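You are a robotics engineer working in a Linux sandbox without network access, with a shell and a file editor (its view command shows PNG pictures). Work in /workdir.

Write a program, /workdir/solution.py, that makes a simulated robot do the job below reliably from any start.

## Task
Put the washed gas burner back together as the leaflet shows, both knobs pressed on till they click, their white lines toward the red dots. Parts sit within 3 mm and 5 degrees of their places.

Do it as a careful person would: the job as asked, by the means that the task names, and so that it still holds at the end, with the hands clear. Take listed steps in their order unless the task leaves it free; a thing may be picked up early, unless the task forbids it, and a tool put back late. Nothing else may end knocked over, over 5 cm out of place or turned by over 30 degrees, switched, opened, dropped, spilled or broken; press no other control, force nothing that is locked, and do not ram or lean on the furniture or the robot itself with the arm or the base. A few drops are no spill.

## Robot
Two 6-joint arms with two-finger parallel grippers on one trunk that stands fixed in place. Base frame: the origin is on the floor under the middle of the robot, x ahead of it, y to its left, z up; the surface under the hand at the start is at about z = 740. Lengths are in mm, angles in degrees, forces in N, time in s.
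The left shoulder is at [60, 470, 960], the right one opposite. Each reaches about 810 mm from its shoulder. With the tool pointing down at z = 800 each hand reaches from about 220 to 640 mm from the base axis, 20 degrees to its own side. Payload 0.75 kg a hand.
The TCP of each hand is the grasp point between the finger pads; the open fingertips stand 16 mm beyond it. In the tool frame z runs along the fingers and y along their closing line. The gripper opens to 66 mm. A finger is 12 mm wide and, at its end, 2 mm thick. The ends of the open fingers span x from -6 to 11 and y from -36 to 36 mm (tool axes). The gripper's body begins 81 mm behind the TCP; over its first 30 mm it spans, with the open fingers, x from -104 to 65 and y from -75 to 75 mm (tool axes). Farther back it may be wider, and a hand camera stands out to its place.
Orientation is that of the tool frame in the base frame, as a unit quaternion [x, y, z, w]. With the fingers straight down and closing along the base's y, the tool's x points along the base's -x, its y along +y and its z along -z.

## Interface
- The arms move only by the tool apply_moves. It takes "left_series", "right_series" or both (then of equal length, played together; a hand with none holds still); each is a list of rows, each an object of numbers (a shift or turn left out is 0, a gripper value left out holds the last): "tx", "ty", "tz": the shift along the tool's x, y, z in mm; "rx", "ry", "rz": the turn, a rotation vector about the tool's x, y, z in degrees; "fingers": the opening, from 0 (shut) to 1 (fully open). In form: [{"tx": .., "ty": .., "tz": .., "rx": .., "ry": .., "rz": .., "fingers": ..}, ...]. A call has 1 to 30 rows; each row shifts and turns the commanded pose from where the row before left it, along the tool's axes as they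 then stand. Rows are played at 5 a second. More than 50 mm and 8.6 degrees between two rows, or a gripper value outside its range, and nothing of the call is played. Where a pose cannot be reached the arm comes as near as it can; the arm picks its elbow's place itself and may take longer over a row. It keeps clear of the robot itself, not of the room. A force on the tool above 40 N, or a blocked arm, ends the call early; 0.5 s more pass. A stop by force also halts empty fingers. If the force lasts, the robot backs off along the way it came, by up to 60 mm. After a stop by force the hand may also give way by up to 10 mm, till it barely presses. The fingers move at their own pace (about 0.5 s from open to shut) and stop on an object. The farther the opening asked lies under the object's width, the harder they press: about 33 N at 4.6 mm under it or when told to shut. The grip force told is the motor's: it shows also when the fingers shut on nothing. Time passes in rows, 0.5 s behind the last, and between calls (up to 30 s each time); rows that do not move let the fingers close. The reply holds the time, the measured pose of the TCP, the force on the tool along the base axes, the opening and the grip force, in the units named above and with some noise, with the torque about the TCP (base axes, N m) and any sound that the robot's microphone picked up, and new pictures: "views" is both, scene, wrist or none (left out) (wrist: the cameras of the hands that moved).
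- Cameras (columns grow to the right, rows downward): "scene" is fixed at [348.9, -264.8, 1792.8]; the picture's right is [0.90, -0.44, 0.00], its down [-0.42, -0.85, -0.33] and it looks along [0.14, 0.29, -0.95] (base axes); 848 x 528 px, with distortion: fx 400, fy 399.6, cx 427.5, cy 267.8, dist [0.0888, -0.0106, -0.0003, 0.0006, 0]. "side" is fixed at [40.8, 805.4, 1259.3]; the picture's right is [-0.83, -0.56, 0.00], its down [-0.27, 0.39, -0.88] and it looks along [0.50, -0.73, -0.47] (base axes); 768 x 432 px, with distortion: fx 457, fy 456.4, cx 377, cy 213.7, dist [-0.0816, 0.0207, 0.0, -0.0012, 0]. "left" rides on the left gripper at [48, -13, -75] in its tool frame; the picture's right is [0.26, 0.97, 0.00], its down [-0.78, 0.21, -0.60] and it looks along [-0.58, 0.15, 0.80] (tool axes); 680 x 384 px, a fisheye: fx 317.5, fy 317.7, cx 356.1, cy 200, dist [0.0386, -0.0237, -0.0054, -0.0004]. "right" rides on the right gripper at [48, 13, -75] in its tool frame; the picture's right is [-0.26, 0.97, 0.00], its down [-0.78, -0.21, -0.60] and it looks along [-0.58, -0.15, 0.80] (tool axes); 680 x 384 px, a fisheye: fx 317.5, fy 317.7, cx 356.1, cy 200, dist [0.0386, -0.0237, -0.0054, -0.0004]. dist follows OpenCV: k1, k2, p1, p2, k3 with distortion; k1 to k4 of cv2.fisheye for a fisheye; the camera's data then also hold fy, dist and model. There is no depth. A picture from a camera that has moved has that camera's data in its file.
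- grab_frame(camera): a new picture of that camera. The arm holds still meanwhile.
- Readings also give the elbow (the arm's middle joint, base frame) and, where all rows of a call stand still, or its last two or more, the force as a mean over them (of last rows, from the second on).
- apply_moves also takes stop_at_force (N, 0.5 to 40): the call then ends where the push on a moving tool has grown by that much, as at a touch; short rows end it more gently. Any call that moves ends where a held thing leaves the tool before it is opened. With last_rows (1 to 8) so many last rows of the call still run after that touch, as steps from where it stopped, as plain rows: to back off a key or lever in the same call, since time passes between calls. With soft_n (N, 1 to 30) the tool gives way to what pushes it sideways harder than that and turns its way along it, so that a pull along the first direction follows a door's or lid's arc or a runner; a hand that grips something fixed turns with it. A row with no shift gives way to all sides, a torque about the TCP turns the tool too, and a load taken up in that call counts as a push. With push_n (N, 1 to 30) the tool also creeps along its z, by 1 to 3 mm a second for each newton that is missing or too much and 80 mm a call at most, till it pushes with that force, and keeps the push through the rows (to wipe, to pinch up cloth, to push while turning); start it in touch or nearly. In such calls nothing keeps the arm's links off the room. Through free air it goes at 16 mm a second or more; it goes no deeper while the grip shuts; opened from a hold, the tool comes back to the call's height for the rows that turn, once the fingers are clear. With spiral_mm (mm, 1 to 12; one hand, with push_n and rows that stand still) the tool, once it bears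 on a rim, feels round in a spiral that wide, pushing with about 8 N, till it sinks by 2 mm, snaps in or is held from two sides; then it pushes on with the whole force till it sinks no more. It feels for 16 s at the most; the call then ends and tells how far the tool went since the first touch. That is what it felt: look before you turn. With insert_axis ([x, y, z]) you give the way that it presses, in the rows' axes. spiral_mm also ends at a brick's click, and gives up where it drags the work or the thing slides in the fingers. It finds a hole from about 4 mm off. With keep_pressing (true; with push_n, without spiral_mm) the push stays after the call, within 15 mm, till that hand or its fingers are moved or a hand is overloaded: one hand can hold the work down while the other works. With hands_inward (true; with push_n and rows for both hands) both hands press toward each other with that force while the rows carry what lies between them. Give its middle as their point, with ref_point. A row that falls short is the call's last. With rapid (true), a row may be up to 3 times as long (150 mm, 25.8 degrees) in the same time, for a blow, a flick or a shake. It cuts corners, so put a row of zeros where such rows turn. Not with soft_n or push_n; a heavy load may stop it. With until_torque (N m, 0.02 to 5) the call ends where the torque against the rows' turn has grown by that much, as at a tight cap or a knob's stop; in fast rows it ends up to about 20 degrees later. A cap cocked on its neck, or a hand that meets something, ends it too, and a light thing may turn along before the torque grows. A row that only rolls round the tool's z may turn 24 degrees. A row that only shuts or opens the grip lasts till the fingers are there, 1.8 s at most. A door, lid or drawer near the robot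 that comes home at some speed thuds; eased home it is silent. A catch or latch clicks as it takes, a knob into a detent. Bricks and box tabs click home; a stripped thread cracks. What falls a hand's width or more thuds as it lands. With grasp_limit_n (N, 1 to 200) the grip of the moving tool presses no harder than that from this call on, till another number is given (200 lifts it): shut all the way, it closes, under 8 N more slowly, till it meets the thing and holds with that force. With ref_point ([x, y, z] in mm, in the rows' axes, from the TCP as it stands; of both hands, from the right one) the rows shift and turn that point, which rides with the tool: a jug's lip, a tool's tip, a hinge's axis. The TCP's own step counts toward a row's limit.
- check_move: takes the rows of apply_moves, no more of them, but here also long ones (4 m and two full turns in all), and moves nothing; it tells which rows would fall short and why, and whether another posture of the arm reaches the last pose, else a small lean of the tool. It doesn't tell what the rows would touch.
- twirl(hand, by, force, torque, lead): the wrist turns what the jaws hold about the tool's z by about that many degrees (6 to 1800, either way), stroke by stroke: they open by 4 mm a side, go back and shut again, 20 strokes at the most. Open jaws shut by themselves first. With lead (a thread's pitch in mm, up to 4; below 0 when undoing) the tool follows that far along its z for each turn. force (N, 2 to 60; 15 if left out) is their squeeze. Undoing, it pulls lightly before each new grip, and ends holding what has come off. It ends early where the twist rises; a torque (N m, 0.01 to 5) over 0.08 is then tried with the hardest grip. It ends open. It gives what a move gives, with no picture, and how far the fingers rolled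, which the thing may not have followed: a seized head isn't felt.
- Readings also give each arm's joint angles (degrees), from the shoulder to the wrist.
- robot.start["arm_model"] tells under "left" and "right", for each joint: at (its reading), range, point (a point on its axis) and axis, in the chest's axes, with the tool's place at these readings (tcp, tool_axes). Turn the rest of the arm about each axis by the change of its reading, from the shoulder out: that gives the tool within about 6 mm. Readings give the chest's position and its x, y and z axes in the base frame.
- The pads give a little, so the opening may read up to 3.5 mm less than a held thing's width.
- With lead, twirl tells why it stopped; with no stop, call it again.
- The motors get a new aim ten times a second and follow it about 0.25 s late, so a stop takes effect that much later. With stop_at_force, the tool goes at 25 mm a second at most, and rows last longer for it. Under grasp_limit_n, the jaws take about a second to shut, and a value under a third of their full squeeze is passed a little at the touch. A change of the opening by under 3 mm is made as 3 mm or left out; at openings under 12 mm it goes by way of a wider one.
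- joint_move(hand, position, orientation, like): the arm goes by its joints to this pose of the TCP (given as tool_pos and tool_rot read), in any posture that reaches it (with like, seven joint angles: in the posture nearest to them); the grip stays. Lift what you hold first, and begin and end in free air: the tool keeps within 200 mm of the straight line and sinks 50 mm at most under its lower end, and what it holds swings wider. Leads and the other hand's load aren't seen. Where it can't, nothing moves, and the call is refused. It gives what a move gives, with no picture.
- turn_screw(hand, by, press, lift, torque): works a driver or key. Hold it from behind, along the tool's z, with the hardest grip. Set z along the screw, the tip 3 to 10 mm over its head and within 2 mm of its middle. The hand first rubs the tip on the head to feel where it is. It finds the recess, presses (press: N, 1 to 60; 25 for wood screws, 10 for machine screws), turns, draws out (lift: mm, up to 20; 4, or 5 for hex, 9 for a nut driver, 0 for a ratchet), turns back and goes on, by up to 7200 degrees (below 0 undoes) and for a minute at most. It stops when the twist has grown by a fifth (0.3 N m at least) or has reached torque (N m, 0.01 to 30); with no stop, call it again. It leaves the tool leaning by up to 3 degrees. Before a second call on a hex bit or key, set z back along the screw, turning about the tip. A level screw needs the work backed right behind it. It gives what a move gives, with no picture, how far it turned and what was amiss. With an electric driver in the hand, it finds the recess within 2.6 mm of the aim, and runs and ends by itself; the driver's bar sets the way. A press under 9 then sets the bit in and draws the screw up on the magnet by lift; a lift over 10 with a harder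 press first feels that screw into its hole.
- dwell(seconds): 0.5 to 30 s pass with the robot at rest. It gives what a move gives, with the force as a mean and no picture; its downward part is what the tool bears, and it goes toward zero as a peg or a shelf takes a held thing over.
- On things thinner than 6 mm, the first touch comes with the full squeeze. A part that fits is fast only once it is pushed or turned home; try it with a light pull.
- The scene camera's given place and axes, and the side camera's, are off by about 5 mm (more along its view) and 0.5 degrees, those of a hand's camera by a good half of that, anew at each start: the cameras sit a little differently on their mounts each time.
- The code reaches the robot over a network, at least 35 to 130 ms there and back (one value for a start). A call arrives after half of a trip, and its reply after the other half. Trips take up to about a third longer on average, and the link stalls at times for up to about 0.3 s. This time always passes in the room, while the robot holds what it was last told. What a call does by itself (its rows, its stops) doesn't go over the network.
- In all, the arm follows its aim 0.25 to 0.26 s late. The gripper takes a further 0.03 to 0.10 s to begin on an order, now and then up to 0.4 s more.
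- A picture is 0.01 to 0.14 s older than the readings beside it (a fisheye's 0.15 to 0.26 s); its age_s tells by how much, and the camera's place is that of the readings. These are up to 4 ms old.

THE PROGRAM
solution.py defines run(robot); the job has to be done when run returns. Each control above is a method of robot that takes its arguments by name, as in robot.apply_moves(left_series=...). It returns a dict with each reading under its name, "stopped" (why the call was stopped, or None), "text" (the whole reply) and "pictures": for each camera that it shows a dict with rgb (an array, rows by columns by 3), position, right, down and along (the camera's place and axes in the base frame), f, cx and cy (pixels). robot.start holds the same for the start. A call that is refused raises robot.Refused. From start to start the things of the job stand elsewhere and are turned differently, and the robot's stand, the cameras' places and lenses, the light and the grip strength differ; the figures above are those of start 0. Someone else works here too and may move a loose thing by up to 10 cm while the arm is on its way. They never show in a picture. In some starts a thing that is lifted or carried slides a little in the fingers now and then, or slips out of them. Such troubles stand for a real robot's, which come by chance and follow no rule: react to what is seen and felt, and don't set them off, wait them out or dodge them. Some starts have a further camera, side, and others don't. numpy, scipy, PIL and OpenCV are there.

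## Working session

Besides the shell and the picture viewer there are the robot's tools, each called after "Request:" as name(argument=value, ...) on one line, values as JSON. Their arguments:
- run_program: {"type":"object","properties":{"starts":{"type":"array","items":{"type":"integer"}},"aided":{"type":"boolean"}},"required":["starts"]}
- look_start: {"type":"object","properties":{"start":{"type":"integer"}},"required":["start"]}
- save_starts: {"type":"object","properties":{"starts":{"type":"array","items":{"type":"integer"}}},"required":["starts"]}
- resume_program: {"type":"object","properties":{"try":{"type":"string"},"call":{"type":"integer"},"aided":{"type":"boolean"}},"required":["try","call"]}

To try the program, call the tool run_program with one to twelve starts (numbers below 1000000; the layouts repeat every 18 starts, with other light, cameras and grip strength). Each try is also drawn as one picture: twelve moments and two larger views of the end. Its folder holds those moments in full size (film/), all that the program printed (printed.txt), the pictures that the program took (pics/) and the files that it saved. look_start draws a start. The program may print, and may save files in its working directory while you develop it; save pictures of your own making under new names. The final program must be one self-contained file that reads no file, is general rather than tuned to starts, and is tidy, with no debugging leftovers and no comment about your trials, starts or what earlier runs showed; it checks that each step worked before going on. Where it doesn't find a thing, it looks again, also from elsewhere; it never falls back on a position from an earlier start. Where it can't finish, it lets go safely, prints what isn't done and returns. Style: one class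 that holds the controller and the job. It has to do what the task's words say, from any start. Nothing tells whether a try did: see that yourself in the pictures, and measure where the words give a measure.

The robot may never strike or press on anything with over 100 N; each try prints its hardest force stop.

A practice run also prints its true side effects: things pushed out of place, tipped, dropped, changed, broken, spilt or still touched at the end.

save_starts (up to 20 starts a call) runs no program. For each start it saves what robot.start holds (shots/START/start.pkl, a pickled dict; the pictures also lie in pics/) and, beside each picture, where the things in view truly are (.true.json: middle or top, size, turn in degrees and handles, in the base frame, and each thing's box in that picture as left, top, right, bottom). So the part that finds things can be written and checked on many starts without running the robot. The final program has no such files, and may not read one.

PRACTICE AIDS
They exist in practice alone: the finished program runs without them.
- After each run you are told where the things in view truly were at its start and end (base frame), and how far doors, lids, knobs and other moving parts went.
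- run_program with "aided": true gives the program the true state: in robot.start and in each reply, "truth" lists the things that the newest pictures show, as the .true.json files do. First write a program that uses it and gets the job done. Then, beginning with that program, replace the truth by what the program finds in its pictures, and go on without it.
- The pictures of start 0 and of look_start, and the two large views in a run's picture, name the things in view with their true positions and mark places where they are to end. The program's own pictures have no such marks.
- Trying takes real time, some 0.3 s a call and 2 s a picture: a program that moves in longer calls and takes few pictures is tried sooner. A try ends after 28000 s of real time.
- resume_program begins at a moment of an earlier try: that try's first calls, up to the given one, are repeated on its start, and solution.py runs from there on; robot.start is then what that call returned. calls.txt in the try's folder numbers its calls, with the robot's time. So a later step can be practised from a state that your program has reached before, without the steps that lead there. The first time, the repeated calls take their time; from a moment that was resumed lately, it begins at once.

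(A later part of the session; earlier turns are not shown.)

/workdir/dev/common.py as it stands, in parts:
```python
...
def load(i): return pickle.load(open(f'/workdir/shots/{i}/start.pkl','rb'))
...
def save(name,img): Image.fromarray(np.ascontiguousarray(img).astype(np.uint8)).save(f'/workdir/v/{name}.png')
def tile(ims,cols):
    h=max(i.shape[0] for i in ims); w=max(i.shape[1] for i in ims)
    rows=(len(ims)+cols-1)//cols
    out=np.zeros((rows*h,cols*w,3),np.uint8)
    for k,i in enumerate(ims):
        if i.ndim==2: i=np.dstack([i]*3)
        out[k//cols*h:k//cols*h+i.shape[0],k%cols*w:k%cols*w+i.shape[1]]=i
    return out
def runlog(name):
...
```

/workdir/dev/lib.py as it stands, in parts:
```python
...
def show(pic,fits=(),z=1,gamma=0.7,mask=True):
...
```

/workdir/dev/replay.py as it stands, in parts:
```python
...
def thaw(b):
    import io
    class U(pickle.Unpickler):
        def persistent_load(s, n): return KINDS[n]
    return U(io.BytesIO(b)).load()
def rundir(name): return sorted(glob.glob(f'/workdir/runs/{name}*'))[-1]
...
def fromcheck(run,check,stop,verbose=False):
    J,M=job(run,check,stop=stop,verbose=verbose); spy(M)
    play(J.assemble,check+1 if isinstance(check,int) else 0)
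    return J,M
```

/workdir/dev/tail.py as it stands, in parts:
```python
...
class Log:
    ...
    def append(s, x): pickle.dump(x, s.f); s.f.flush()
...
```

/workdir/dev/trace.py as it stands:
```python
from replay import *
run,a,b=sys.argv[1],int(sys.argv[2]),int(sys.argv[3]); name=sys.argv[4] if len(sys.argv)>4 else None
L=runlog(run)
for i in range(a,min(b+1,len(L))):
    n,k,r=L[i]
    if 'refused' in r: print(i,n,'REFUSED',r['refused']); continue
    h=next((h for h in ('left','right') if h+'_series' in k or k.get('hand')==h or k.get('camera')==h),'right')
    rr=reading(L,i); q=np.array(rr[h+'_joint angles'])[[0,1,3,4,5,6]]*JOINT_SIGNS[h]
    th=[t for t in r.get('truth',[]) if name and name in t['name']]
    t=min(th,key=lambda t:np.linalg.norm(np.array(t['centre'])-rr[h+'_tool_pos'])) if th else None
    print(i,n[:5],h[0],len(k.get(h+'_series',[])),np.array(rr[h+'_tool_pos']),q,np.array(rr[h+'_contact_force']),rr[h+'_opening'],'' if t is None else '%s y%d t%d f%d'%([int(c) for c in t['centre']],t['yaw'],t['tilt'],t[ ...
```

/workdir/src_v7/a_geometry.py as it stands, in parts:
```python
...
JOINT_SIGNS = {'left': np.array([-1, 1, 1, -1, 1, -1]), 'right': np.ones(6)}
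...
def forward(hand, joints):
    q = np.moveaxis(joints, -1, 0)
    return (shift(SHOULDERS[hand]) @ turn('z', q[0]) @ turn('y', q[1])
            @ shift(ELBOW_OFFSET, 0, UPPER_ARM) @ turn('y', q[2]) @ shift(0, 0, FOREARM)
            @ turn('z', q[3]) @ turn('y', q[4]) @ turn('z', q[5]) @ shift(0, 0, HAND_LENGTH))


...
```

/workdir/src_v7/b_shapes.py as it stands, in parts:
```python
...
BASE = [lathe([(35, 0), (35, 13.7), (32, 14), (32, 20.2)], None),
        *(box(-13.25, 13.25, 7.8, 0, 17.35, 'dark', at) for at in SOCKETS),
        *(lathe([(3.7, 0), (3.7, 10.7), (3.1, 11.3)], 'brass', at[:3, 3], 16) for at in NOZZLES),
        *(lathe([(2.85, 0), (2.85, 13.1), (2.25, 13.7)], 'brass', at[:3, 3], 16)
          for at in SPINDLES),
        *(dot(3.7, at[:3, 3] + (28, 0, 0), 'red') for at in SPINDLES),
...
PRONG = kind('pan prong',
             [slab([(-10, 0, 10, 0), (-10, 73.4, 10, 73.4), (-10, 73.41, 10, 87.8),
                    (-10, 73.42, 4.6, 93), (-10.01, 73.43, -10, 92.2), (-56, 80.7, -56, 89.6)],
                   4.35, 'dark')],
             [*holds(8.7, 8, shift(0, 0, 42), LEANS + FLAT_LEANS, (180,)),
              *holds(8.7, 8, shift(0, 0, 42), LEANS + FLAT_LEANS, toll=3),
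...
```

```bash
cd /workdir/dev; python trace.py 019_start0 99 104 tube; echo; python trace.py 019_start0 325 329 flame; echo; python trace.py 019_start2 180 185 head; echo; python trace.py 019_start3 556 562 crown; echo; python trace.py 019_start13 405 418 prong; cd ..; for s in "0 102" "0 327" "2 183" "3 560" "13 415"; do set -- $s; dev/n 019_start$1 | grep "^ *$2 " ; done
```

```text
99 apply l 3 [441.7 371.9 774.9] [ -2.7  39.4  94.6 -25.2  69.2 145.1] [1.6 0.6 5.5] 14.0 [436, 372, 755] y118 t0 f744
100 apply l 5 [440.9 370.7 809.6] [ -3.   35.2  94.4 -24.5  73.5 143. ] [-0.1 -0.6 -5.2] 14.0 [435, 371, 790] y118 t0 f779
101 grab_ l 0 [440.9 370.7 809.6] [ -3.   35.2  94.4 -24.5  73.5 143. ] [-0.1 -0.6 -5.2] 14.0 [435, 371, 790] y118 t0 f779
102 apply l 30 [440.  372.  908.9] [ -2.9  24.9  90.2 -23.2  86.7 138.1] [-0.7  0.1  1. ] 0.0 [428, 351, 755] y179 t180 f744
103 apply l 18 [416.5 374.7 845. ] [-22.2   9.5 125.5  24.6  33.8 116. ] [ 1.3 -0.6  4.4] 65.9 [428, 351, 755] y179 t180 f744
104 joint l 0 [414.9 375.5 839.1] [-22.2  10.4 125.5  24.6  33.8 115.8] [ 0.6 -0.5  2.1] 65.9 [428, 351, 755] y179 t180 f744

325 apply r 5 [570.   34.3 890.4] [46.  54.  48.1 -9.4 31.1 11.4] [  9.2  10.5 -11.2] 18.0 [545, 69, 870] y44 t1 f863
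326 grab_ r 0 [570.   34.3 890.4] [46.  54.  48.1 -9.4 31.1 11.4] [  9.2  10.5 -11.2] 18.0 [545, 69, 870] y44 t1 f863
327 apply r 9 [567.8  35.7 913. ] [ 46.5  52.5  46.5 -10.7  34.2  13. ] [-8.4 -9.4 -2.3] 0.0 [556, 70, 868] y35 t6 f854
328 apply r 30 [ 513.5 -519.5 1048. ] [-6.   5.9 87.3 -0.6 67.4  0.1] [10.  -1.1  1.9] 65.9 [556, 70, 868] y35 t6 f854
329 apply r 16 [ 288.7 -619.4 1006.9] [-34.5 -16.2 117.4   1.9  77.3  -4.5] [ 6.1 -2.2  1.8] 65.9 [556, 70, 868] y35 t6 f854

180 apply l 1 [443.3 169.3 802.2] [-21.5  50.   74.6 -45.1  79.3 129. ] [ 1.1 -1.1  3.2] 35.9 [440, 163, 770] y-145 t0 f744
181 apply l 1 [441.5 168.1 799.4] [-21.7  50.1  75.  -45.3  78.9 129.2] [ 1.5 -0.4  2.1] 35.9 [440, 163, 770] y-145 t0 f744
182 apply l 3 [441.6 168.  799.3] [-21.7  50.1  75.  -45.4  78.9 129. ] [1.5 0.4 4.3] 23.1 [440, 163, 771] y-145 t0 f744
183 apply l 5 [441.6 166.8 833.2] [-21.9  46.3  74.9 -44.8  81.5 126.1] [0.3 0.  0.2] 0.0 [453, 149, 770] y-137 t0 f744
184 apply l 26 [417.8 171.  920.1] [-46.3  16.2  98.4  19.3  52.  126.3] [ 6.8 -6.9 -0.8] 66.0 [453, 149, 770] y-137 t0 f744
185 joint l 0 [417.3 171.2 919.1] [-46.4  16.2  98.6  19.5  51.9 126.4] [ 1.4 -1.5  1.9] 66.0 [453, 149, 770] y-137 t0 f744

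556 apply r 1 [ 373.1 -375.5  779.9] [ 32.1  34.5 107.5 -27.6  69.7 -24.8] [0.5 1.6 2.8] 47.9 [363, -381, 757] y-79 t0 f744
557 apply r 1 [ 371.4 -377.   777.6] [ 32.1  34.7 108.  -27.7  69.2 -24.5] [0.1 1.2 3.4] 47.9 [363, -381, 757] y-79 t0 f744
558 apply r 1 [ 371.2 -377.9  774.9] [ 32.   35.1 108.  -27.8  69.  -24.4] [-0.7  0.3  2.9] 47.9 [363, -381, 757] y-79 t0 f744
559 apply r 3 [ 371.2 -378.   774.7] [ 32.   35.1 108.  -27.9  68.8 -24.4] [1.7 2.4 6.7] 37.3 [362, -381, 757] y-79 t0 f744
560 apply r 5 [ 370.4 -379.9  809. ] [ 31.9  29.9 108.6 -27.2  73.  -26.5] [ 2.   1.1 -0.4] 0.0 [362, -384, 757] y-84 t0 f744
561 apply r 10 [ 377.7 -363.3  863.8] [ 26.3  18.6 107.6 -13.7  72.9 -25.8] [ 7.   3.8 -3.4] 66.0 [362, -384, 757] y-84 t0 f744
562 joint r 0 [ 377.  -363.9  863. ] [ 26.2  18.6 107.8 -13.6  72.7 -25.5] [ 4.6  2.9 -0.3] 66.0 [362, -384, 757] y-84 t0 f744

405 apply r 1 [ 584.  -312.5  795.4] [ 17.5  50.   61.9  -2.4  67.8 -70.4] [ 7.1  1.8 -6.4] 8.5 [585, -293, 790] y-90 t2 f742
406 apply r 1 [ 584.2 -312.2  796.9] [ 17.5  49.9  61.9  -2.4  68.  -70.4] [ 5.8  0.2 -7.3] 8.5 [585, -293, 792] y-90 t2 f744
407 apply r 1 [ 583.7 -312.5  799.8] [ 17.5  49.6  61.9  -2.3  68.3 -70.4] [ 4.1  1.9 -7.4] 8.5 [584, -293, 795] y-90 t2 f747
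408 apply r 1 [ 583.5 -312.6  802.8] [ 17.5  49.3  61.9  -2.3  68.7 -70.4] [ 2.4  0.4 -7.1] 8.5 [584, -294, 798] y-90 t2 f750
409 apply r 1 [ 583.4 -312.6  806. ] [ 17.5  49.   61.8  -2.3  69.  -70.4] [ 2.2  1.3 -7.2] 8.5 [584, -294, 801] y-90 t2 f753
410 apply r 1 [ 583.7 -312.7  809. ] [ 17.5  48.7  61.7  -2.3  69.4 -70.5] [ 1.7  0.4 -8.2] 8.5 [584, -294, 804] y-90 t2 f756
411 apply r 1 [ 584.3 -312.5  811.4] [ 17.5  48.7  61.2  -2.3  69.9 -70.5] [ 3.1  1.  -8. ] 8.5 [585, -293, 806] y-90 t2 f758
412 apply r 1 [ 584.4 -312.4  812.6] [ 17.5  48.7  61.1  -2.3  70.1 -70.5] [ 1.5  0.7 -7.1] 8.5 [585, -293, 807] y-90 t2 f759
413 apply r 4 [ 583.5 -313.6  825. ] [ 17.5  47.7  60.5  -2.6  72.  -70.3] [ 3.6 -0.1 -7.5] 8.5 [584, -295, 820] y-90 t3 f772
414 grab_ r 0 [ 583.5 -313.6  825. ] [ 17.5  47.7  60.5  -2.6  72.  -70.3] [ 3.6 -0.1 -7.5] 8.5 [584, -295, 820] y-90 t3 f772
415 apply r 25 [ 584.1 -313.5  872.7] [ 17.6  44.4  57.2  -2.6  78.2 -70.4] [-0.2 -0.1  0.3] 0.0 [585, -393, 790] y-90 t2 f742
416 apply r 17 [ 561.3 -279.3  933. ] [  27.7   31.1   71.8  -20.2   68.  -104.5] [12.8  6.   0. ] 65.9 [585, -393, 790] y-90 t2 f742
417 joint r 0 [ 560.8 -279.1  933. ] [  27.7   31.1   71.8  -20.3   68.1 -104.7] [2.7 0.9 1.3] 65.9 [585, -393, 790] y-90 t2 f742
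418 grab_ r 0 [ 560.8 -279.1  933. ] [  27.7   31.1   71.8  -20.3   68.1 -104.7] [2.7 0.9 1.3] 65.9 [585, -393, 790] y-90 t2 f742
 102 220 !! ['stopped in row 9 (left hand): the held thing left the tool; the commanded pose is now the measured one']
 102 220 SETBACK the mixer tube slipped out of the hand
 327 488 !! ['stopped in row 9 (right hand): the held thing left the tool; the commanded pose is now the measured one']
 327 488 SETBACK the flame ring slipped out of the hand
 183 334 !! ['stopped in row 5 (left hand): the held thing left the tool; the commanded pose is now the measured one']
 183 334 SETBACK the burner head slipped out of the hand
 560 710 !! ['stopped in row 5 (right hand): the held thing left the tool; the commanded pose is now the measured one']
 560 710 SETBACK the burner crown slipped out of the hand
 415 612 !! ['stopped in row 6 (right hand): the held thing left the tool; the commanded pose is now the measured one']
 415 612 SETBACK the pan prong slipped out of the hand
```

```bash
cd /workdir; dev/n 019_start9 | awk '$1>=470 && $1<=520'; cd dev; python trace.py 019_start9 478 502 prong
```

```text
 470 674 creep [ -1.23 -0.29 -16.86] stalled 4.29 push -7.40
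 471 675 creep [ -1.25 -0.28 -14.14] stalled 3.21 push -7.60
 472 676 creep [ -0.68 -0.39 -10.49] stalled 0.74 push -6.50
 473 677 creep [-0.4 -0.33 -7.97] stalled 0.00 push -7.40
 474 678 creep [-0.48 -0.34 -4.95] stalled 0.00 push -7.00
 475 678 creep [-0.44 -0.29 -1.19] stalled 0.00 push -6.40
 476 679 creep [ 0.7 -0.06 0.6 ] stalled 0.00 push -7.60
 478 680 held 0.88 0.88 145 [-2.53 0.48 -0.3 0.14 1.19 -0.07] opening 8.80
 478 680 MOVE pan prong _put right 8.26 68 35.00 q [ 19.88 32.57 88.47 -35.18 76.89 128.6 ]
 481 692 base right 0.21 19 [ 0.01 0. -0. 0. -0. 0. ]
 481 692 held 0.81 0.81 141 [-0.56 0.22 -0.12 0.16 0.26 -0.1 ] opening 8.80
 483 694 creep [-0.11 -1.43 25.93] stalled 0.00 push 0.20
 484 695 creep [-0.31 0.59 25.84] stalled 2.86 push 1.10
 485 696 creep [-0.96 0.01 22.15] stalled 0.33 push 1.20
 486 697 creep [-1.03 -0.47 17.37] stalled 0.00 push -0.80
 487 697 creep [-0.35 0.41 17.25] stalled 2.83 push 2.90
 488 698 creep [ 1.47 2.13 17.19] stalled 5.74 push 3.40
 489 699 creep [ 3.01 3.45 17.23] stalled 8.80 push 9.40
 489 699 inserted 0 [0. 0.] [ 4.58 0.06 17.23 -0.12 -0.92 -0.17] False
 491 700 base right 0.15 41 [-0.01 0.02 0. 0. 0. -0. ]
 491 700 held 0.83 0.83 144 [-1.09 0.24 0.03 0.21 0.86 0.07] opening 8.80
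 493 703 creep [ 1.61 -1.52 27.12] stalled 1.21 push 0.00
 494 704 creep [ 1.46 -0.22 24.67] stalled 0.54 push 0.60
 495 704 creep [ 0.53 -0.06 20.99] stalled 0.00 push 1.90
 496 705 creep [ 0.45 0.34 19.72] stalled 1.08 push 2.00
 497 706 creep [ 0.47 0.25 17.3 ] stalled 0.46 push 4.90
 498 707 creep [ 1.69 1.57 17.14] stalled 3.22 push 9.30
 498 707 inserted 1 [0.5 0.25] [ 2.81 -0.42 17.14 -0.36 -0.45 -0.02] False
 500 708 base right 0.13 39 [ 0.01 0.05 -0.02 0.01 -0. -0. ]
 500 708 held 0.85 0.85 141 [-0.33 0.04 0.03 0.05 0.25 -0.03] opening 8.80
 502 710 creep [ 1.51 -1.87 28.33] stalled 0.00 push 0.80
 503 711 creep [ 1.62 -1.56 27.04] stalled 1.07 push 1.40
 504 712 creep [ 0.77 -0.28 23.97] stalled 0.00 push 0.50
 505 713 creep [ 0.19 0.17 22.02] stalled 0.08 push 1.70
 506 714 creep [-0.1 -0.34 18.53] stalled 0.00 push 1.40
 507 714 creep [-0.4 0.34 17.37] stalled 1.25 push 2.40
 508 715 creep [ 1.04 1.68 17.07] stalled 3.80 push 5.60
 508 715 inserted 2 [ 0.25 -0.75] [ 1.56 -0.34 17.07 -0.09 -0.69 -0.12] False
 510 717 base right 0.12 40 [ 0.03 0.01 -0.02 0. -0.01 0. ]
 510 717 held 0.84 0.84 141 [-0.05 0.03 -0.02 0. 0.03 0.02] opening 8.80
 512 719 creep [-2.56 -2.76 27.21] stalled 0.00 push -2.60
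 513 720 creep [-2.27 -2.58 23.52] stalled 0.00 push -2.60
 514 720 creep [-1.11 -1.32 19.6 ] stalled 0.00 push -2.00
 515 721 creep [-1.09 -1.21 17.42] stalled 0.00 push -1.10
 516 722 creep [ 0.33 0.32 17.23] stalled 2.73 push -0.20
 517 723 creep [ 2.3 2. 17.53] stalled 6.18 push 2.70
 518 724 creep [ 3.12 2.81 17.49] stalled 9.11 push 6.00
 518 724 inserted 3 [-0.25 1. ] [ 4.75 0.41 17.49 0.09 0.17 -0.01] False
 520 725 base right 0.10 41 [ 0.01 -0.04 0.01 -0. 0. 0. ]
 520 725 held 0.84 0.84 141 [ 0.02 0. 0. 0.01 -0.01 -0. ] opening 8.80
478 grab_ r 0 [ 498.3 -430.7  866.4] [ 19.8  32.6  88.5 -35.2  76.9 128.6] [10.3  2.9 -5.4] 8.8 [499, -412, 822] y-93 t3 f774
479 apply r 30 [ 549.8 -126.3 1032.5] [ 38.4  37.5  42.2 -10.3  78.9  34. ] [-11.   -9.   -4.8] 8.8 [522, -129, 994] y8 t10 f943
480 apply r 19 [526.1  17.2 931.9] [46.1 46.5 49.1  0.7 48.5  0.2] [0.6 0.9 2.1] 8.8 [514, 1, 889] y48 t2 f841
481 grab_ r 0 [526.1  17.2 931.9] [46.1 46.5 49.1  0.7 48.5  0.2] [0.6 0.9 2.1] 8.8 [514, 1, 889] y48 t2 f841
482 apply r 3 [526.4  16.5 930. ] [46.1 46.3 50.1  0.5 47.5  0.2] [14.  14.3 -0.9] 8.8 [514, 1, 887] y48 t3 f839
483 apply r 1 [525.   15.9 924.7] [46.1 46.2 51.2  0.7 46.6  0.2] [2.3 2.1 0.2] 8.8 [513, 0, 882] y48 t3 f834
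484 apply r 1 [524.5  17.5 924.6] [46.2 46.2 51.4  0.7 46.1  0.3] [0.6 0.7 1.1] 8.8 [513, 2, 881] y48 t3 f833
485 apply r 1 [524.   17.1 920.9] [46.2 46.2 52.   0.7 45.6  0.3] [0.1 0.3 1.2] 8.8 [512, 1, 878] y48 t3 f830
486 apply r 1 [524.3  17.  916.1] [46.2 46.6 52.   0.7 45.5  0.3] [-3.4 -4.8 -0.8] 8.8 [512, 1, 873] y48 t3 f825
487 apply r 1 [524.7  17.6 916. ] [46.2 46.7 52.   0.7 45.2  0.3] [-8.1 -9.1  2.9] 8.8 [513, 2, 873] y48 t3 f825
488 apply r 1 [526.   18.8 915.9] [46.2 46.8 52.   0.7 44.6  0.3] [0.7 0.8 3.4] 8.8 [514, 3, 873] y48 t3 f825
489 apply r 1 [526.8  19.5 915.9] [46.2 46.7 52.3  0.7 43.7  0.2] [4.2 6.3 9.4] 8.8 [515, 4, 873] y48 t3 f825
490 apply r 4 [527.9  19.3 927.3] [46.2 46.7 50.2  0.7 46.2  0.1] [ 2.8  2.3 -6.2] 8.8 [516, 4, 884] y48 t3 f836
491 grab_ r 0 [527.9  19.3 927.3] [46.2 46.7 50.2  0.7 46.2  0.1] [ 2.8  2.3 -6.2] 8.8 [516, 4, 884] y48 t3 f836
492 apply r 4 [526.3  16.2 927. ] [46.1 45.7 51.9  0.2 45.4  0.1] [13.9 14.3 -2. ] 8.8 [515, 0, 884] y48 t3 f836
493 apply r 1 [526.6  16.4 925.8] [46.1 45.8 52.   0.2 45.3  0.1] [-2.  -1.6  0. ] 8.8 [515, 0, 883] y48 t3 f835
494 apply r 1 [526.4  17.3 923.4] [46.2 46.1 52.1  0.3 44.8  0.2] [ 1.6 -0.3  0.6] 8.8 [515, 2, 880] y48 t3 f832
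495 apply r 1 [525.5  17.6 919.7] [46.3 46.1 52.7  0.2 44.2  0.3] [2.  1.4 1.9] 8.8 [514, 2, 877] y48 t3 f829
496 apply r 1 [525.4  18.  918.4] [46.3 46.1 53.   0.2 43.9  0.3] [ 1.4 -0.5  2. ] 8.8 [514, 2, 876] y48 t3 f827
497 apply r 1 [525.2  17.7 916. ] [46.3 46.1 53.5  0.2 43.2  0.3] [2.5 2.6 4.9] 8.8 [514, 2, 873] y48 t3 f825
498 apply r 1 [526.   18.6 915.8] [46.3 46.1 53.7  0.2 42.6  0.3] [5.4 3.9 9.3] 8.8 [514, 3, 873] y48 t3 f824
499 apply r 4 [526.9  19.2 930.3] [46.3 45.9 51.3  0.  45.3  0.5] [ 3.6  0.8 -6.6] 8.8 [515, 3, 887] y48 t3 f839
500 grab_ r 0 [526.9  19.2 930.3] [46.3 45.9 51.3  0.  45.3  0.5] [ 3.6  0.8 -6.6] 8.8 [515, 3, 887] y48 t3 f839
501 apply r 3 [526.5  15.  929.7] [46.  45.1 52.8  0.4 44.7 -0.1] [ 9.9 10.9 -5.1] 8.8 [515, -1, 887] y48 t3 f839
502 apply r 1 [526.2  14.6 927. ] [46.  45.1 53.3  0.5 44.3 -0.1] [1.9 2.1 0.8] 8.8 [514, -1, 884] y48 t3 f836
```

```bash
cd /workdir; dev/x <<'E'
J,M=fromcheck('019_start9',8,600)
import lib
ims=[]
for n in (478,481,491,589):
    G=[f for f in FITS if f[0]==n]
    if not G: print('none',n); continue
    fs=[]
    for sh in (BASE,PRONG.shape):
        H=[f for f in G if f[2] is sh]
        if H: fs.append(H[0][4])
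    ims.append(show(G[0][1],fs,1,0.6))
save('f',cv2.resize(tile(ims,2),None,fx=1.2,fy=1.2,interpolation=cv2.INTER_CUBIC))
print(sorted({f[0] for f in FITS}))
E
```

```text
ended: Done('end of log')
none 589
[450, 453, 478, 481, 491, 500, 510, 520, 530, 541, 553, 562, 575, 588, 598]
```

View /workdir/v/f.png

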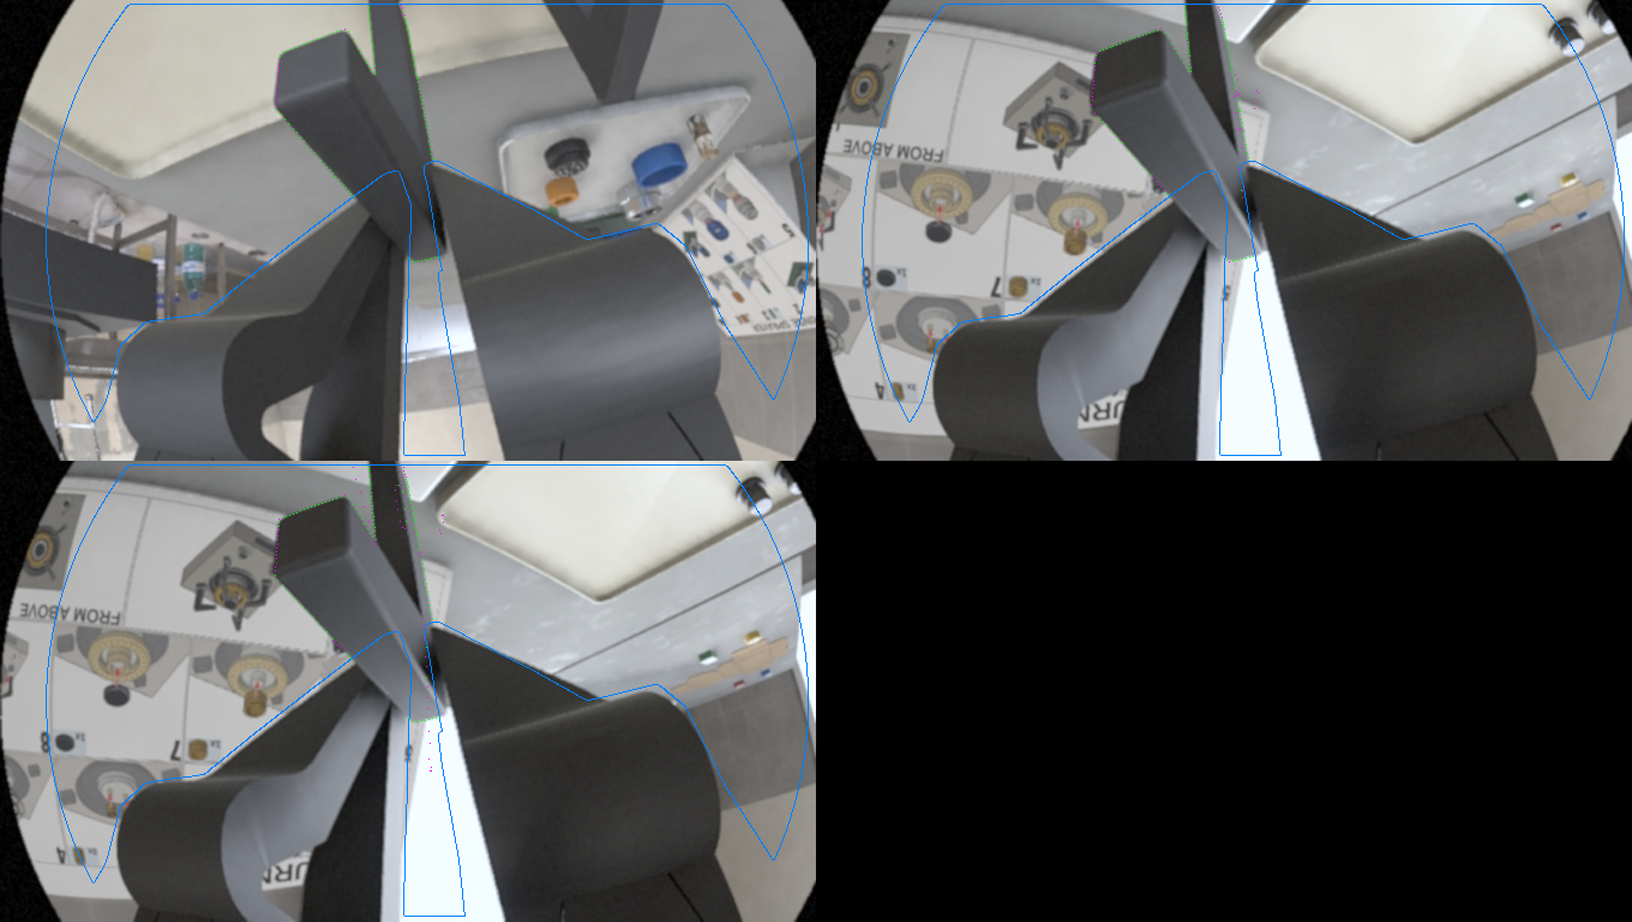

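```bash
cd /workdir; dev/n 019_start2 | awk '($1>=420 && $1<=552) || ($1>=700 && $1<=919)' | grep -v creep | cut -c1-130
```

```text
 422 672 closed 8.40 8.70
 433 681 held 0.95 0.95 77 [-0.07 -0.01 0.17 -0.13 1.27 -0.41] opening 8.40
 433 681 MOVE pan prong _put right 0.13 5 10.00 q [ 5.82 46.76 62.3 7.01 69.72 -84.2 ]
 435 687 base right 0.95 105 [-0.17 0.24 0.06 0.03 0.03 0. ]
 435 687 held 0.41 0.89 46 [ 6.08 -0.57 6.26 -0.54 -9.2 0.14] opening 8.40
 435 687 MOVE pan prong _put right 0.21 5 10.00 q [39.84 36.97 67. -0.79 66.91 -1.1 ]
 437 691 base right 0.85 120 [-0.1 -0.36 -0.17 -0.04 0.02 -0. ]
 437 691 held 0.53 0.78 46 [-2.74 0.99 -7.37 1.79 5.65 -0.28] opening 8.40
 449 702 inserted 0 [0. 0.] [ 0.7 0.23 2.33 -0.19 -1.3 -0.42] False
 450 702 base right 0.91 119 [ 0.27 0. 0.08 -0. -0.02 -0.02]
 450 702 held 0.60 0.90 21 [ 2.39 -0.53 0.8 -0.57 -3.62 0.28] opening 8.40
 450 702 sits 4.05 [ 3.38 -0.17 3.13] 5.01 -0.14
 452 704 base right 0.97 112 [-0.2 -0.07 0.1 0.02 0.03 0. ]
 452 704 held 0.64 0.79 48 [-1.76 -0.01 0.01 -0.06 2.72 -0.04] opening 8.40
 460 711 inserted 1 [1. 0.5] [-2.06 0.39 20.44 0.09 0.56 0.01] False
 462 713 base right 0.90 115 [-0.17 -0.16 0.02 -0.01 0.02 0.02]
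 462 713 held 0.96 0.96 48 [-0.19 0.23 -0.66 0.49 0.93 -0.29] opening 8.40
 470 720 inserted 2 [1.5 1. ] [-3.75 1.14 20.01 -0.02 0.4 -0.09] False
 472 722 base right 0.86 111 [-0.01 -0.29 -0.12 -0.05 -0.01 0.02]
 472 722 held 0.92 0.92 49 [ 0.13 -0.1 -0.03 -0.09 0.04 0.02] opening 8.40
 480 729 inserted 3 [0.5 1.25] [-3.4 -0.69 20.08 0.26 0.41 -0.11] False
 482 731 base right 0.83 115 [ 0.15 0.48 0.52 0.1 -0.02 0. ]
 482 731 held 0.86 0.86 42 [ 0.08 -0.04 -0.03 -0.06 -0.04 0.05] opening 8.40
 490 738 inserted 4 [-1.25 0.5 ] [ 1.4 -0.4 18.36 -0.17 0.09 0. ] False
 492 740 base right 0.94 115 [ 0.16 -0.09 0.18 0.01 -0.02 -0.01]
 492 740 held 0.89 0.89 47 [-0.09 -0.01 -0.02 0.03 0.08 -0.01] opening 8.40
 501 748 inserted 5 [ 1.5 -0.25] [-3.41 2.9 19.58 0.07 0.99 -0.13] False
 503 749 base right 0.90 113 [-0.23 -0.08 -0.1 -0.02 0.02 0.03]
 503 749 held 0.94 0.94 48 [ 0.07 0.03 -0.04 0. -0.03 0.04] opening 8.40
 511 757 inserted 6 [-0.75 1. ] [ 0.32 -1.28 19.17 0.02 0.07 0.01] False
 513 758 base right 0.96 113 [-0.04 -0.2 -0.06 -0.02 0. 0. ]
 513 758 held 0.87 0.87 47 [-0.06 0.01 0.12 0.07 0.03 -0.05] opening 8.40
 521 766 inserted 7 [1.5 0. ] [-3.79 1.88 19.78 0.01 0.44 0.03] False
 523 767 base right 0.89 112 [ 0.2 -0.11 0.15 0.01 -0.02 -0.02]
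 523 767 held 0.91 0.91 46 [ 0.13 -0. 0.01 -0.01 -0.15 0.06] opening 8.40
 531 775 inserted 8 [0. 1.25] [-2.43 -0.75 19.76 0.09 0.27 -0.01] False
 533 776 base right 0.97 115 [-0.07 0.12 0.04 0.02 0.01 -0. ]
 533 776 held 0.82 0.82 39 [-0.01 0.02 0.03 0.05 -0.05 -0.02] opening 8.40
 547 789 inserted 9 [-2.5 -1.75] [ 1.55 -0.07 1.88 -0.13 0.48 -0.07] False
 548 789 base right 0.93 121 [ 0.17 -0.02 0.08 0.01 -0. -0.03]
 548 789 held 0.80 0.80 20 [ 0.02 -0.03 0.06 -0.04 -0.06 0.01] opening 8.40
 548 789 sits 2.40 [ 1.52 -0.2 1.92] 0.51 -0.07
 552 794 base right 0.97 108 [-0.17 0.01 -0.01 -0. 0.02 0.03]
 552 794 placed pan prong 0.66 0.66 50 [ 0.15 0.57 -0.1 0.07 0.08 0.64]
 552 794 sits -0.02 [ 0.15 0.57 -0.1 ] 0.11 0.64
 552 794 checkpoint 8
 728 1071 SETBACK the fingers did not close on the pan prong
 728 1071 MOVE pan prong _pass right 8.23 153 38.00 q [-33.06 -15.2 115.67 0.13 79.58 -3. ]
 730 1076 held 0.35 0.95 38 [ 6.42 0.22 1.89 0.69 -3.64 -0.45] opening 8.40
 750 1104 closed 19.40 20
 758 1119 held 0.24 0.86 260 [-6.26 -4.39 -4.24 0.95 3.54 0.35] opening 19.40
 758 1119 MOVE pan prong _put right 2.86 153 38.00 q [ 56.64 10.52 89.82 -0.2 19.5 -78.5 ]
 761 1127 base right 0.98 45 [ 0.09 0.28 0.07 0.02 -0.01 -0.01]
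 761 1127 held 0.76 0.76 198 [ 0.6 -0.67 0.32 -0.55 -0.43 -0.15] opening 19.40
 768 1134 inserted 0 [0. 0.] [-0.11 -1.71 16.47 0.34 -0.03 -0.36] False
 770 1136 base right 0.93 46 [-0.07 0.33 0.03 0.03 0. -0.01]
 770 1136 held 0.73 0.73 199 [ 0.22 -0.43 0.2 -0.33 -0.3 0.1 ] opening 19.40
 780 1145 inserted 1 [0. 0.] [ 0.56 -2.49 16.64 -0.98 -0.04 -0.19] False
 782 1146 base right 0.93 46 [-0.06 0.14 0.02 0.02 0.01 -0. ]
 782 1146 held 0.74 0.74 197 [ 0.28 -0.01 0.14 -0.06 -0.25 0.12] opening 19.40
 792 1155 inserted 2 [0.25 1. ] [ 1.13 -3.78 16.92 -1.26 -0.07 0.01] False
 794 1157 base right 0.96 48 [ 0.04 0.03 0.04 0. -0.01 -0. ]
 794 1157 held 0.73 0.73 202 [ 0.35 0.06 0.29 0.52 -0.16 0.03] opening 19.40
 804 1166 inserted 3 [0.75 0.25] [-0.33 -1.92 17.31 -0.74 -0.07 -0.47] False
 806 1168 base right 0.96 47 [-0.11 0.23 0.03 0.03 0.01 -0.01]
 806 1168 held 0.72 0.72 203 [ 0.25 -0.34 0.21 -0.31 -0.05 0.05] opening 19.40
 815 1176 inserted 4 [-0.75 0.75] [ 1.28 -1.69 17.5 -0.67 -0.16 -0.35] False
 817 1178 base right 0.93 44 [ 0.15 0.18 0.05 0.02 -0.02 -0. ]
 817 1178 held 0.65 0.86 210 [ 1.7 -1.44 1.51 -1.54 -0.58 0.41] opening 19.40
 834 1193 inserted 5 [ 0.5 -1.75] [-2.51 -1.27 3.69 -2.15 0.29 -0.13] False
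 836 1194 base right 0.98 46 [ 0.05 0.22 0.05 0.02 -0.01 -0.01]
 836 1194 held 0.15 0.82 187 [ 0.8 1.52 -3.87 -0.06 0.1 0.1 ] opening 19.40
 850 1207 inserted 6 [ 0.25 -2. ] [-1.19 -0.16 -0.15 -0.46 0.2 -0.09] False
 851 1207 base right 1.00 42 [ 0.26 0.4 0.06 0.04 -0.03 -0.01]
 851 1207 held 0.75 0.75 126 [ 0.17 -0.55 -0.2 -0.29 -0.04 -0.19] opening 19.40
 851 1207 sits -0.13 [-0.91 -0.86 -0.31] 0.78 -0.28
 855 1212 base right 1.00 82 [ 0.41 0.09 0.19 0.01 -0.05 -0.02]
 855 1212 placed pan prong 0.52 0.52 81 [-0.24 -0.47 -0.05 0.31 -0.29 -0.15]
 855 1212 SETBACK the pan prong is not seen on its seat
 862 1236 tray 0.87 112 [-15.73 -0.51]
 862 1236 measure pan prong 0.76 34 [492.89 12.26 815.2 ] 134.91 2.48 [0.54 0.23 1.53]
 862 1236 sits 4.98 [-0.2 -0.56 4.53] 2.48 2.95
 862 1236 MOVE pan prong _pick left 0.82 7 28.00 q [-55.89 34.1 59.89 16.4 66.79 -37.1 ]
 864 1240 measure pan prong 0.57 44 [492.99 12.58 815. ] 133.34 3.01 [ 0.1 0.32 -0.19]
 886 1259 closed 8.40 8.70
 897 1268 held 0.51 0.74 78 [-1.48 -0.25 -3.38 -0.38 2.61 -0.16] opening 8.40
 897 1268 MOVE pan prong _put left 0.46 7 28.00 q [-46.68 44.39 56.39 1.51 55.3 2.6 ]
 899 1271 base left 0.92 120 [-0.21 -0.1 -0.25 0.01 0.02 0.01]
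 899 1271 held 0.65 0.65 69 [-0.02 0.06 0.03 0.07 0. 0.04] opening 8.40
 914 1284 inserted 0 [0. 0.] [-1.59 -0.41 0.65 0.02 1.3 0.03] False
 915 1284 base left 0.95 131 [ 0.17 0.08 -0.13 0.01 -0. 0.05]
 915 1284 held 0.69 0.69 49 [-0.28 -0.28 -0.02 -0.19 0.18 0.21] opening 8.40
 915 1284 sits 1.87 [-1.8 -0.47 0.46] 1.47 0.25
 919 1289 base left 0.96 121 [-0.27 -0.02 -0.14 0. 0.03 -0. ]
 919 1289 placed pan prong 0.72 0.72 39 [-0.1 0.43 0.04 -0.43 -0.13 0.85]
 919 1289 sits 0.09 [-0.1 0.43 0.04] 0.45 0.85
 919 1289 checkpoint 10
```

```bash
cd /workdir; for s in 7 12 3 9; do echo == $s; dev/n 019_start$s | awk '/checkpoint 6/{f=1} /checkpoint 10/{f=0} f' | grep 'MOVE\|placed\|SETB\|sits' | cut -c1-100; done
```

```text
== 7
 327 516 MOVE pan prong _pick right 6.01 155 50.00 q [36.09 21.86 95.1 2. 38.41 -5. ]
 353 542 MOVE pan prong _put right 3.39 155 50.00 q [ 48.08 40.14 91.11 -73.1 41.9 105.8 ]
 370 562 sits 0.28 [ 0.46 1.8 -0.21] 0.55 -0.05
 374 566 placed pan prong 0.94 0.94 111 [ 0.34 0.15 0.17 -0.59 -1.51 -0.26]
 374 566 sits 0.48 [0.34 0.15 0.17] 1.62 -0.26
 376 572 MOVE pan prong _pick right 1.02 7 28.00 q [ 20.69 22.08 94.64 12. 40.27 -26.9 ]
 412 607 MOVE pan prong _put right 0.36 7 28.00 q [ 15.02 47.09 65.29 26.91 62.9 -83.9 ]
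 439 636 sits 0.45 [-0.09 0.54 -0.16] 0.63 0.00
 443 641 placed pan prong 0.46 0.62 53 [1.75 3.28 2.23 0.49 0.54 4.74]
 443 641 sits 2.77 [1.75 3.28 2.23] 0.73 4.74
 443 641 SETBACK the pan prong is not seen on its seat
 449 659 sits -2.35 [ 0.87 1.77 -2.89] 0.83 -2.75
 454 675 MOVE pan prong _pick right 18.73 125 10.00 q [ 24.21 13.08 109.13 11.3 34.22 -24. ]
 476 698 MOVE pan prong _pass left 15.65 58 90.00 q [ 33.12 -15.36 115.97 -0.09 79.16 3.5 ]
 500 745 MOVE pan prong _pass right 11.45 145 150.00 q [-33.42 -14.62 115.36 0.19 79.59 -3.2 ]
 524 791 MOVE pan prong _pass left 7.04 3 10.00 q [ 33.2 -15.32 116.03 -0. 79.03 3. ]
 561 847 MOVE pan prong _put left 1.24 3 10.00 q [-53.08 11.4 88.08 -14.3 33.98 7. ]
 578 867 sits 1.61 [ 0.04 -0.72 1.37] 0.26 -0.28
 582 872 placed pan prong 0.65 0.65 71 [-0.12 -0.08 0.11 0.39 -0.02 -0.85]
 582 872 sits 0.14 [-0.12 -0.08 0.11] 0.39 -0.85
 588 891 MOVE pan prong _pick right 14.04 88 35.00 q [ 31.76 30.1 81.35 4.89 43.93 -11.1 ]
 612 915 MOVE pan prong _pass left 10.09 174 75.00 q [ 32.91 -15.19 115.75 0.01 79.46 2.8 ]
 637 965 MOVE pan prong _put left 6.48 174 75.00 q [-65.43 10.22 95.55 51.59 25.91 135.2 ]
 679 1017 sits 0.74 [-1.33 -1.41 -0.76] 1.57 -0.21
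 683 1022 placed pan prong 0.46 0.93 112 [ 1.01 0.88 0.69 1.17 -3.19 -8.55]
 683 1022 sits 1.34 [1.01 0.88 0.69] 3.39 -8.56
 683 1022 SETBACK the pan prong is not seen on its seat
 686 1031 sits 3.33 [-0.19 -0.43 2.87] 2.97 0.64
== 12
 486 656 MOVE pan prong _pick right 4.71 154 44.00 q [35.75 18.88 99.62 4.91 37.32 -7.7 ]
 512 681 MOVE pan prong _put right 2.59 154 44.00 q [ 46.07 37.52 92.41 -60.7 39.31 94.7 ]
 529 699 sits 0.06 [ 0.02 1.1 -0.07] 0.77 0.15
 533 704 placed pan prong 0.89 0.89 108 [-0.05 0.19 0.03 -0.27 -0.08 -0.67]
 533 704 sits 0.06 [-0.05 0.19 0.03] 0.28 -0.67
 535 709 MOVE pan prong _pick right 0.91 6 20.00 q [ 23.2 10.62 112.3 14.6 34.29 -27.4 ]
 570 741 MOVE pan prong _put right 0.44 6 20.00 q [ 18.72 36.05 84.2 22.41 57.12 -82.8 ]
 585 757 sits 0.81 [-1.9 1.29 0.35] 0.47 -0.04
 589 762 placed pan prong 0.69 0.69 42 [ 0.1 0.73 -0.09 0.13 0.06 -0.03]
 589 762 sits -0.03 [ 0.1 0.73 -0.09] 0.14 -0.03
 591 767 MOVE pan prong _pick right 16.06 63 10.00 q [ 19.59 20.21 97.71 15.7 40.3 -30.8 ]
 616 795 MOVE pan prong _pass left 12.70 159 75.00 q [ 33.24 -15.4 115.52 -0.07 79.61 3.5 ]
 640 837 MOVE pan prong _put left 7.25 159 75.00 q [-49.5 14.84 79.7 -20. 41.59 -94.7 ]
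 658 856 sits 2.28 [-1.76 -3.66 1.33] 4.88 2.41
 662 860 placed pan prong 0.60 0.88 138 [-0.55 -2.88 1.06 -2.23 -1.43 6.13]
 662 860 sits 1.46 [-0.55 -2.88 1.06] 2.64 6.13
 662 860 SETBACK the pan prong is not seen on its seat
 665 871 sits -1.70 [ 1.13 -2.55 -2.02] 1.76 2.68
 670 886 MOVE pan prong _pick right 14.26 47 28.00 q [ 31.44 27.9 84.98 7.61 43.98 -13.7 ]
 700 913 MOVE pan prong _pass left 13.53 147 120.00 q [ 33. -15.32 115.72 0. 79.33 3. ]
 725 960 MOVE pan prong _pass right 9.30 170 50.00 q [-33.17 -15.09 115.6 0.12 79.39 -3.4 ]
 751 999 MOVE pan prong _put right 4.33 170 50.00 q [39.54 23.16 72.2 63.89 64.66 10.5 ]
 767 1017 sits 0.01 [ 0.57 -1.3 -0.02] 0.20 0.37
 771 1022 placed pan prong 0.84 0.84 124 [ 0.12 -0.3 0.45 0.32 -1.89 -0.41]
 771 1022 sits 0.80 [ 0.12 -0.3 0.45] 1.91 -0.41
== 3
 642 826 MOVE pan prong _pick right 5.56 168 38.00 q [ 8.95 3.87 121.1 19.89 37.8 -44.3 ]
 672 857 MOVE pan prong _put right 3.56 168 38.00 q [ 24.33 21.05 121.51 -79.7 21.48 -78.9 ]
 690 886 sits 0.73 [0.58 1.17 0.56] 0.26 -0.79
 694 891 placed pan prong 0.67 1.00 67 [ 0.61 -0.03 0.27 0.1 -3.41 -1.55]
 694 891 sits 0.88 [ 0.61 -0.03 0.27] 3.41 -1.55
 697 899 MOVE pan prong _pick right 0.28 5 10.00 q [ 47.04 31.19 78.71 -28.59 73.41 98.9 ]
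 734 935 MOVE pan prong _put right 0.09 5 10.00 q [ 24.46 36.6 81.83 5.62 61.62 -64. ]
 750 951 sits 1.91 [-1.75 0.65 1.27] 0.69 -0.36
 754 955 placed pan prong 0.74 0.74 53 [ 0.11 0.63 -0.1 0.22 0. 0.09]
 754 955 sits -0.08 [ 0.11 0.63 -0.1 ] 0.22 0.09
 756 960 MOVE pan prong _pick right 20.33 125 10.00 q [ 7.51 13.86 107.11 18.7 41.72 -43.8 ]
 779 981 MOVE pan prong _pass left 17.24 59 110.00 q [ 33.22 -15.25 115.71 0.22 79.57 2.7 ]
 804 1027 MOVE pan prong _pass right 12.92 143 150.00 q [-33.28 -15.24 115.72 0.01 79.37 -3. ]
 829 1071 MOVE pan prong _pass left 8.61 153 38.00 q [ 33.01 -15.19 115.76 0.21 79.47 2.8 ]
 860 1118 MOVE pan prong _put left 2.62 153 38.00 q [-55.87 10.08 88.94 -13.59 30.72 41.9 ]
 879 1143 sits 2.52 [-2.07 -2.39 1.05] 3.21 -0.55
 883 1147 placed pan prong 0.72 0.72 69 [-0.04 0.21 -0.07 -0.32 0.21 0.94]
 883 1147 sits 0.17 [-0.04 0.21 -0.07] 0.38 0.94
 888 1163 MOVE pan prong _pick right 12.09 46 20.00 q [ 21.58 18.54 99.93 10.69 40.94 -24.6 ]
 916 1188 MOVE pan prong _pass left 11.87 147 120.00 q [ 33.07 -15.39 115.76 0.08 79.37 3. ]
 941 1234 MOVE pan prong _pass right 7.59 169 44.00 q [-33.09 -15.29 116.12 0.11 79.21 -3. ]
 968 1274 MOVE pan prong _put right 2.17 169 44.00 q [39.03 26.29 69.88 64.21 71.59 15.2 ]
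 984 1292 sits 0.97 [ 0.12 -1.13 0.7 ] 1.21 -0.48
 988 1296 placed pan prong 0.64 0.89 119 [ 0.02 -1.34 0.07 2.36 -3.45 -0.89]
 988 1296 sits 0.85 [ 0.02 -1.34 0.07] 4.18 -0.89
== 9
 330 520 MOVE pan prong _pick right 3.29 2 20.00 q [ 10.4 3.9 120.53 20.5 34.92 -41.5 ]
 369 556 MOVE pan prong _put right 3.47 2 20.00 q [ 26.1 39.69 79.48 -20.4 74.59 -50.6 ]
 385 573 sits -0.08 [-0.04 0.43 -0.18] 0.56 -0.14
 389 578 placed pan prong 0.97 0.97 72 [-0.51 -0.24 0.02 0.21 -0.83 0.04]
 389 578 sits 0.18 [-0.51 -0.24 0.02] 0.85 0.04
 392 586 MOVE pan prong _pick right 0.07 4 0.00 q [ 8.34 13.63 106.2 19.61 40.03 -42.3 ]
 427 618 MOVE pan prong _put right 0.00 4 0.00 q [ 16.43 42.02 70.42 -3.49 68.01 -66.8 ]
 444 636 sits 0.79 [-0.32 0.48 0.6 ] 0.19 0.01
 448 640 placed pan prong 0.76 0.76 59 [-0.36 -0.11 0.03 0.13 -0.5 -0.81]
 448 640 sits 0.13 [-0.36 -0.11 0.03] 0.51 -0.81
 450 650 MOVE pan prong _pick right 12.11 68 35.00 q [ -6.66 2.54 122.59 27.81 40.42 -63.3 ]
 478 680 MOVE pan prong _put right 8.26 68 35.00 q [ 19.88 32.57 88.47 -35.18 76.89 128.6 ]
 586 782 SETBACK the pan prong does not go in
 586 782 MOVE pan prong _put right 13.85 68 35.00 q [46.41 42.08 60.08 0.2 35.39 1.7 ]
 615 806 sits -0.08 [-0.96 0.03 -0.41] 0.34 -0.20
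 619 810 placed pan prong 0.89 0.89 102 [-0.49 -0.08 -0.65 0.03 -0.81 -0.34]
 619 810 sits -0.51 [-0.49 -0.08 -0.65] 0.81 -0.34
 621 817 MOVE pan prong _pick right 3.39 3 10.00 q [ -6.57 12.09 109.23 26.11 43.73 -60.8 ]
 658 851 MOVE pan prong _pass left 13.58 147 120.00 q [ 33.42 -15.31 115.6 -0.28 79.61 3.3 ]
 683 899 MOVE pan prong _pass right 8.00 153 38.00 q [-33.61 -15.22 116.06 -0.21 79.49 -3.5 ]
 713 945 MOVE pan prong _put right 3.84 153 38.00 q [ 55.99 11.27 87.5 -0.3 24.3 -80.4 ]
 752 983 sits 2.22 [-0.56 -2.23 1.85] 2.04 -0.87
 756 988 placed pan prong 0.80 0.80 84 [-0.81 -0.3 -0.27 -0.38 -0.86 -0.8 ]
 756 988 sits -0.09 [-0.81 -0.3 -0.27] 0.94 -0.80
```

```bash
cd /workdir; cat > dev/slides.py <<'E'
from replay import *
import re
for run in sys.argv[1:]:
    L=runlog(run); C=pickle.load(open(rundir(run)+'/check.pkl','rb')); st=thaw(list(C.values())[-1][1])['state']
    notes=open(rundir(run)+'/notes.txt').read().split('\n')
    print('==',run)
    kind=None
    for k,l in enumerate(notes):
        m=re.match(r' *(\d+) +\d+ MOVE (.*) (_\w+) (left|right)',l)
        if m: kind,act,h=m.group(2),m.group(3),m.group(4)
        m=re.match(r' *(\d+) +\d+ closed',l)
        if not m: continue
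        n=int(m.group(1)); sl=np.s_[0:6] if h=='left' else np.s_[12:18]; prev=None; out=[]
        end=next((int(x.split()[0]) for x in notes[k+1:] if ' inserted' in x or ' closed' in x or 'SETB' in x),len(L)-1)
        for i in range(n,end-8):
            r=L[i][2]
            if 'truth' not in r: continue
            q=np.array(r[h+'_joint angles'])[[0,1,3,4,5,6]]*JOINT_SIGNS[h]; T=forward(h,q+st[sl])
            th=[t for t in r['truth'] if kind.split()[-1] in t['name'] and 'tray' not in t['name'] and 'boiling' not in t['name']]
            if not th: continue
            t=min(th,key=lambda t:np.linalg.norm(np.array(t['centre'])-T[:3,3]))
            p=(np.linalg.inv(T)@np.r_[t['centre'],1])[:3]
            if np.linalg.norm(p)>100: continue
            if prev is not None and np.linalg.norm(p-prev)>1.9: out.append(f'@{i}(+{i-n},{len(L[i][1].get(h+"_series",[]))}r) d={np.round(p-prev,1)} g={np.round(-T[2,:3],2)} t{pt}>{t["tilt"]:.0f}')
            prev=p; pt=int(t['tilt'])
        if out: print(n,kind,act,h,' ; '.join(out))
E
cd dev; python slides.py 019_start{0,2,5,7,9,12,3,13}
```

```text
== 019_start0Traceback (most recent call last):
  File "/workdir/dev/slides.py", line 18, in <module>
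    q=np.array(r[h+'_joint angles'])[[0,1,3,4,5,6]]*JOINT_SIGNS[h]; T=forward(h,q+st[sl])
               ~^^^^^^^^^^^^^^^^^^^
KeyError: 'left_joint angles'
```

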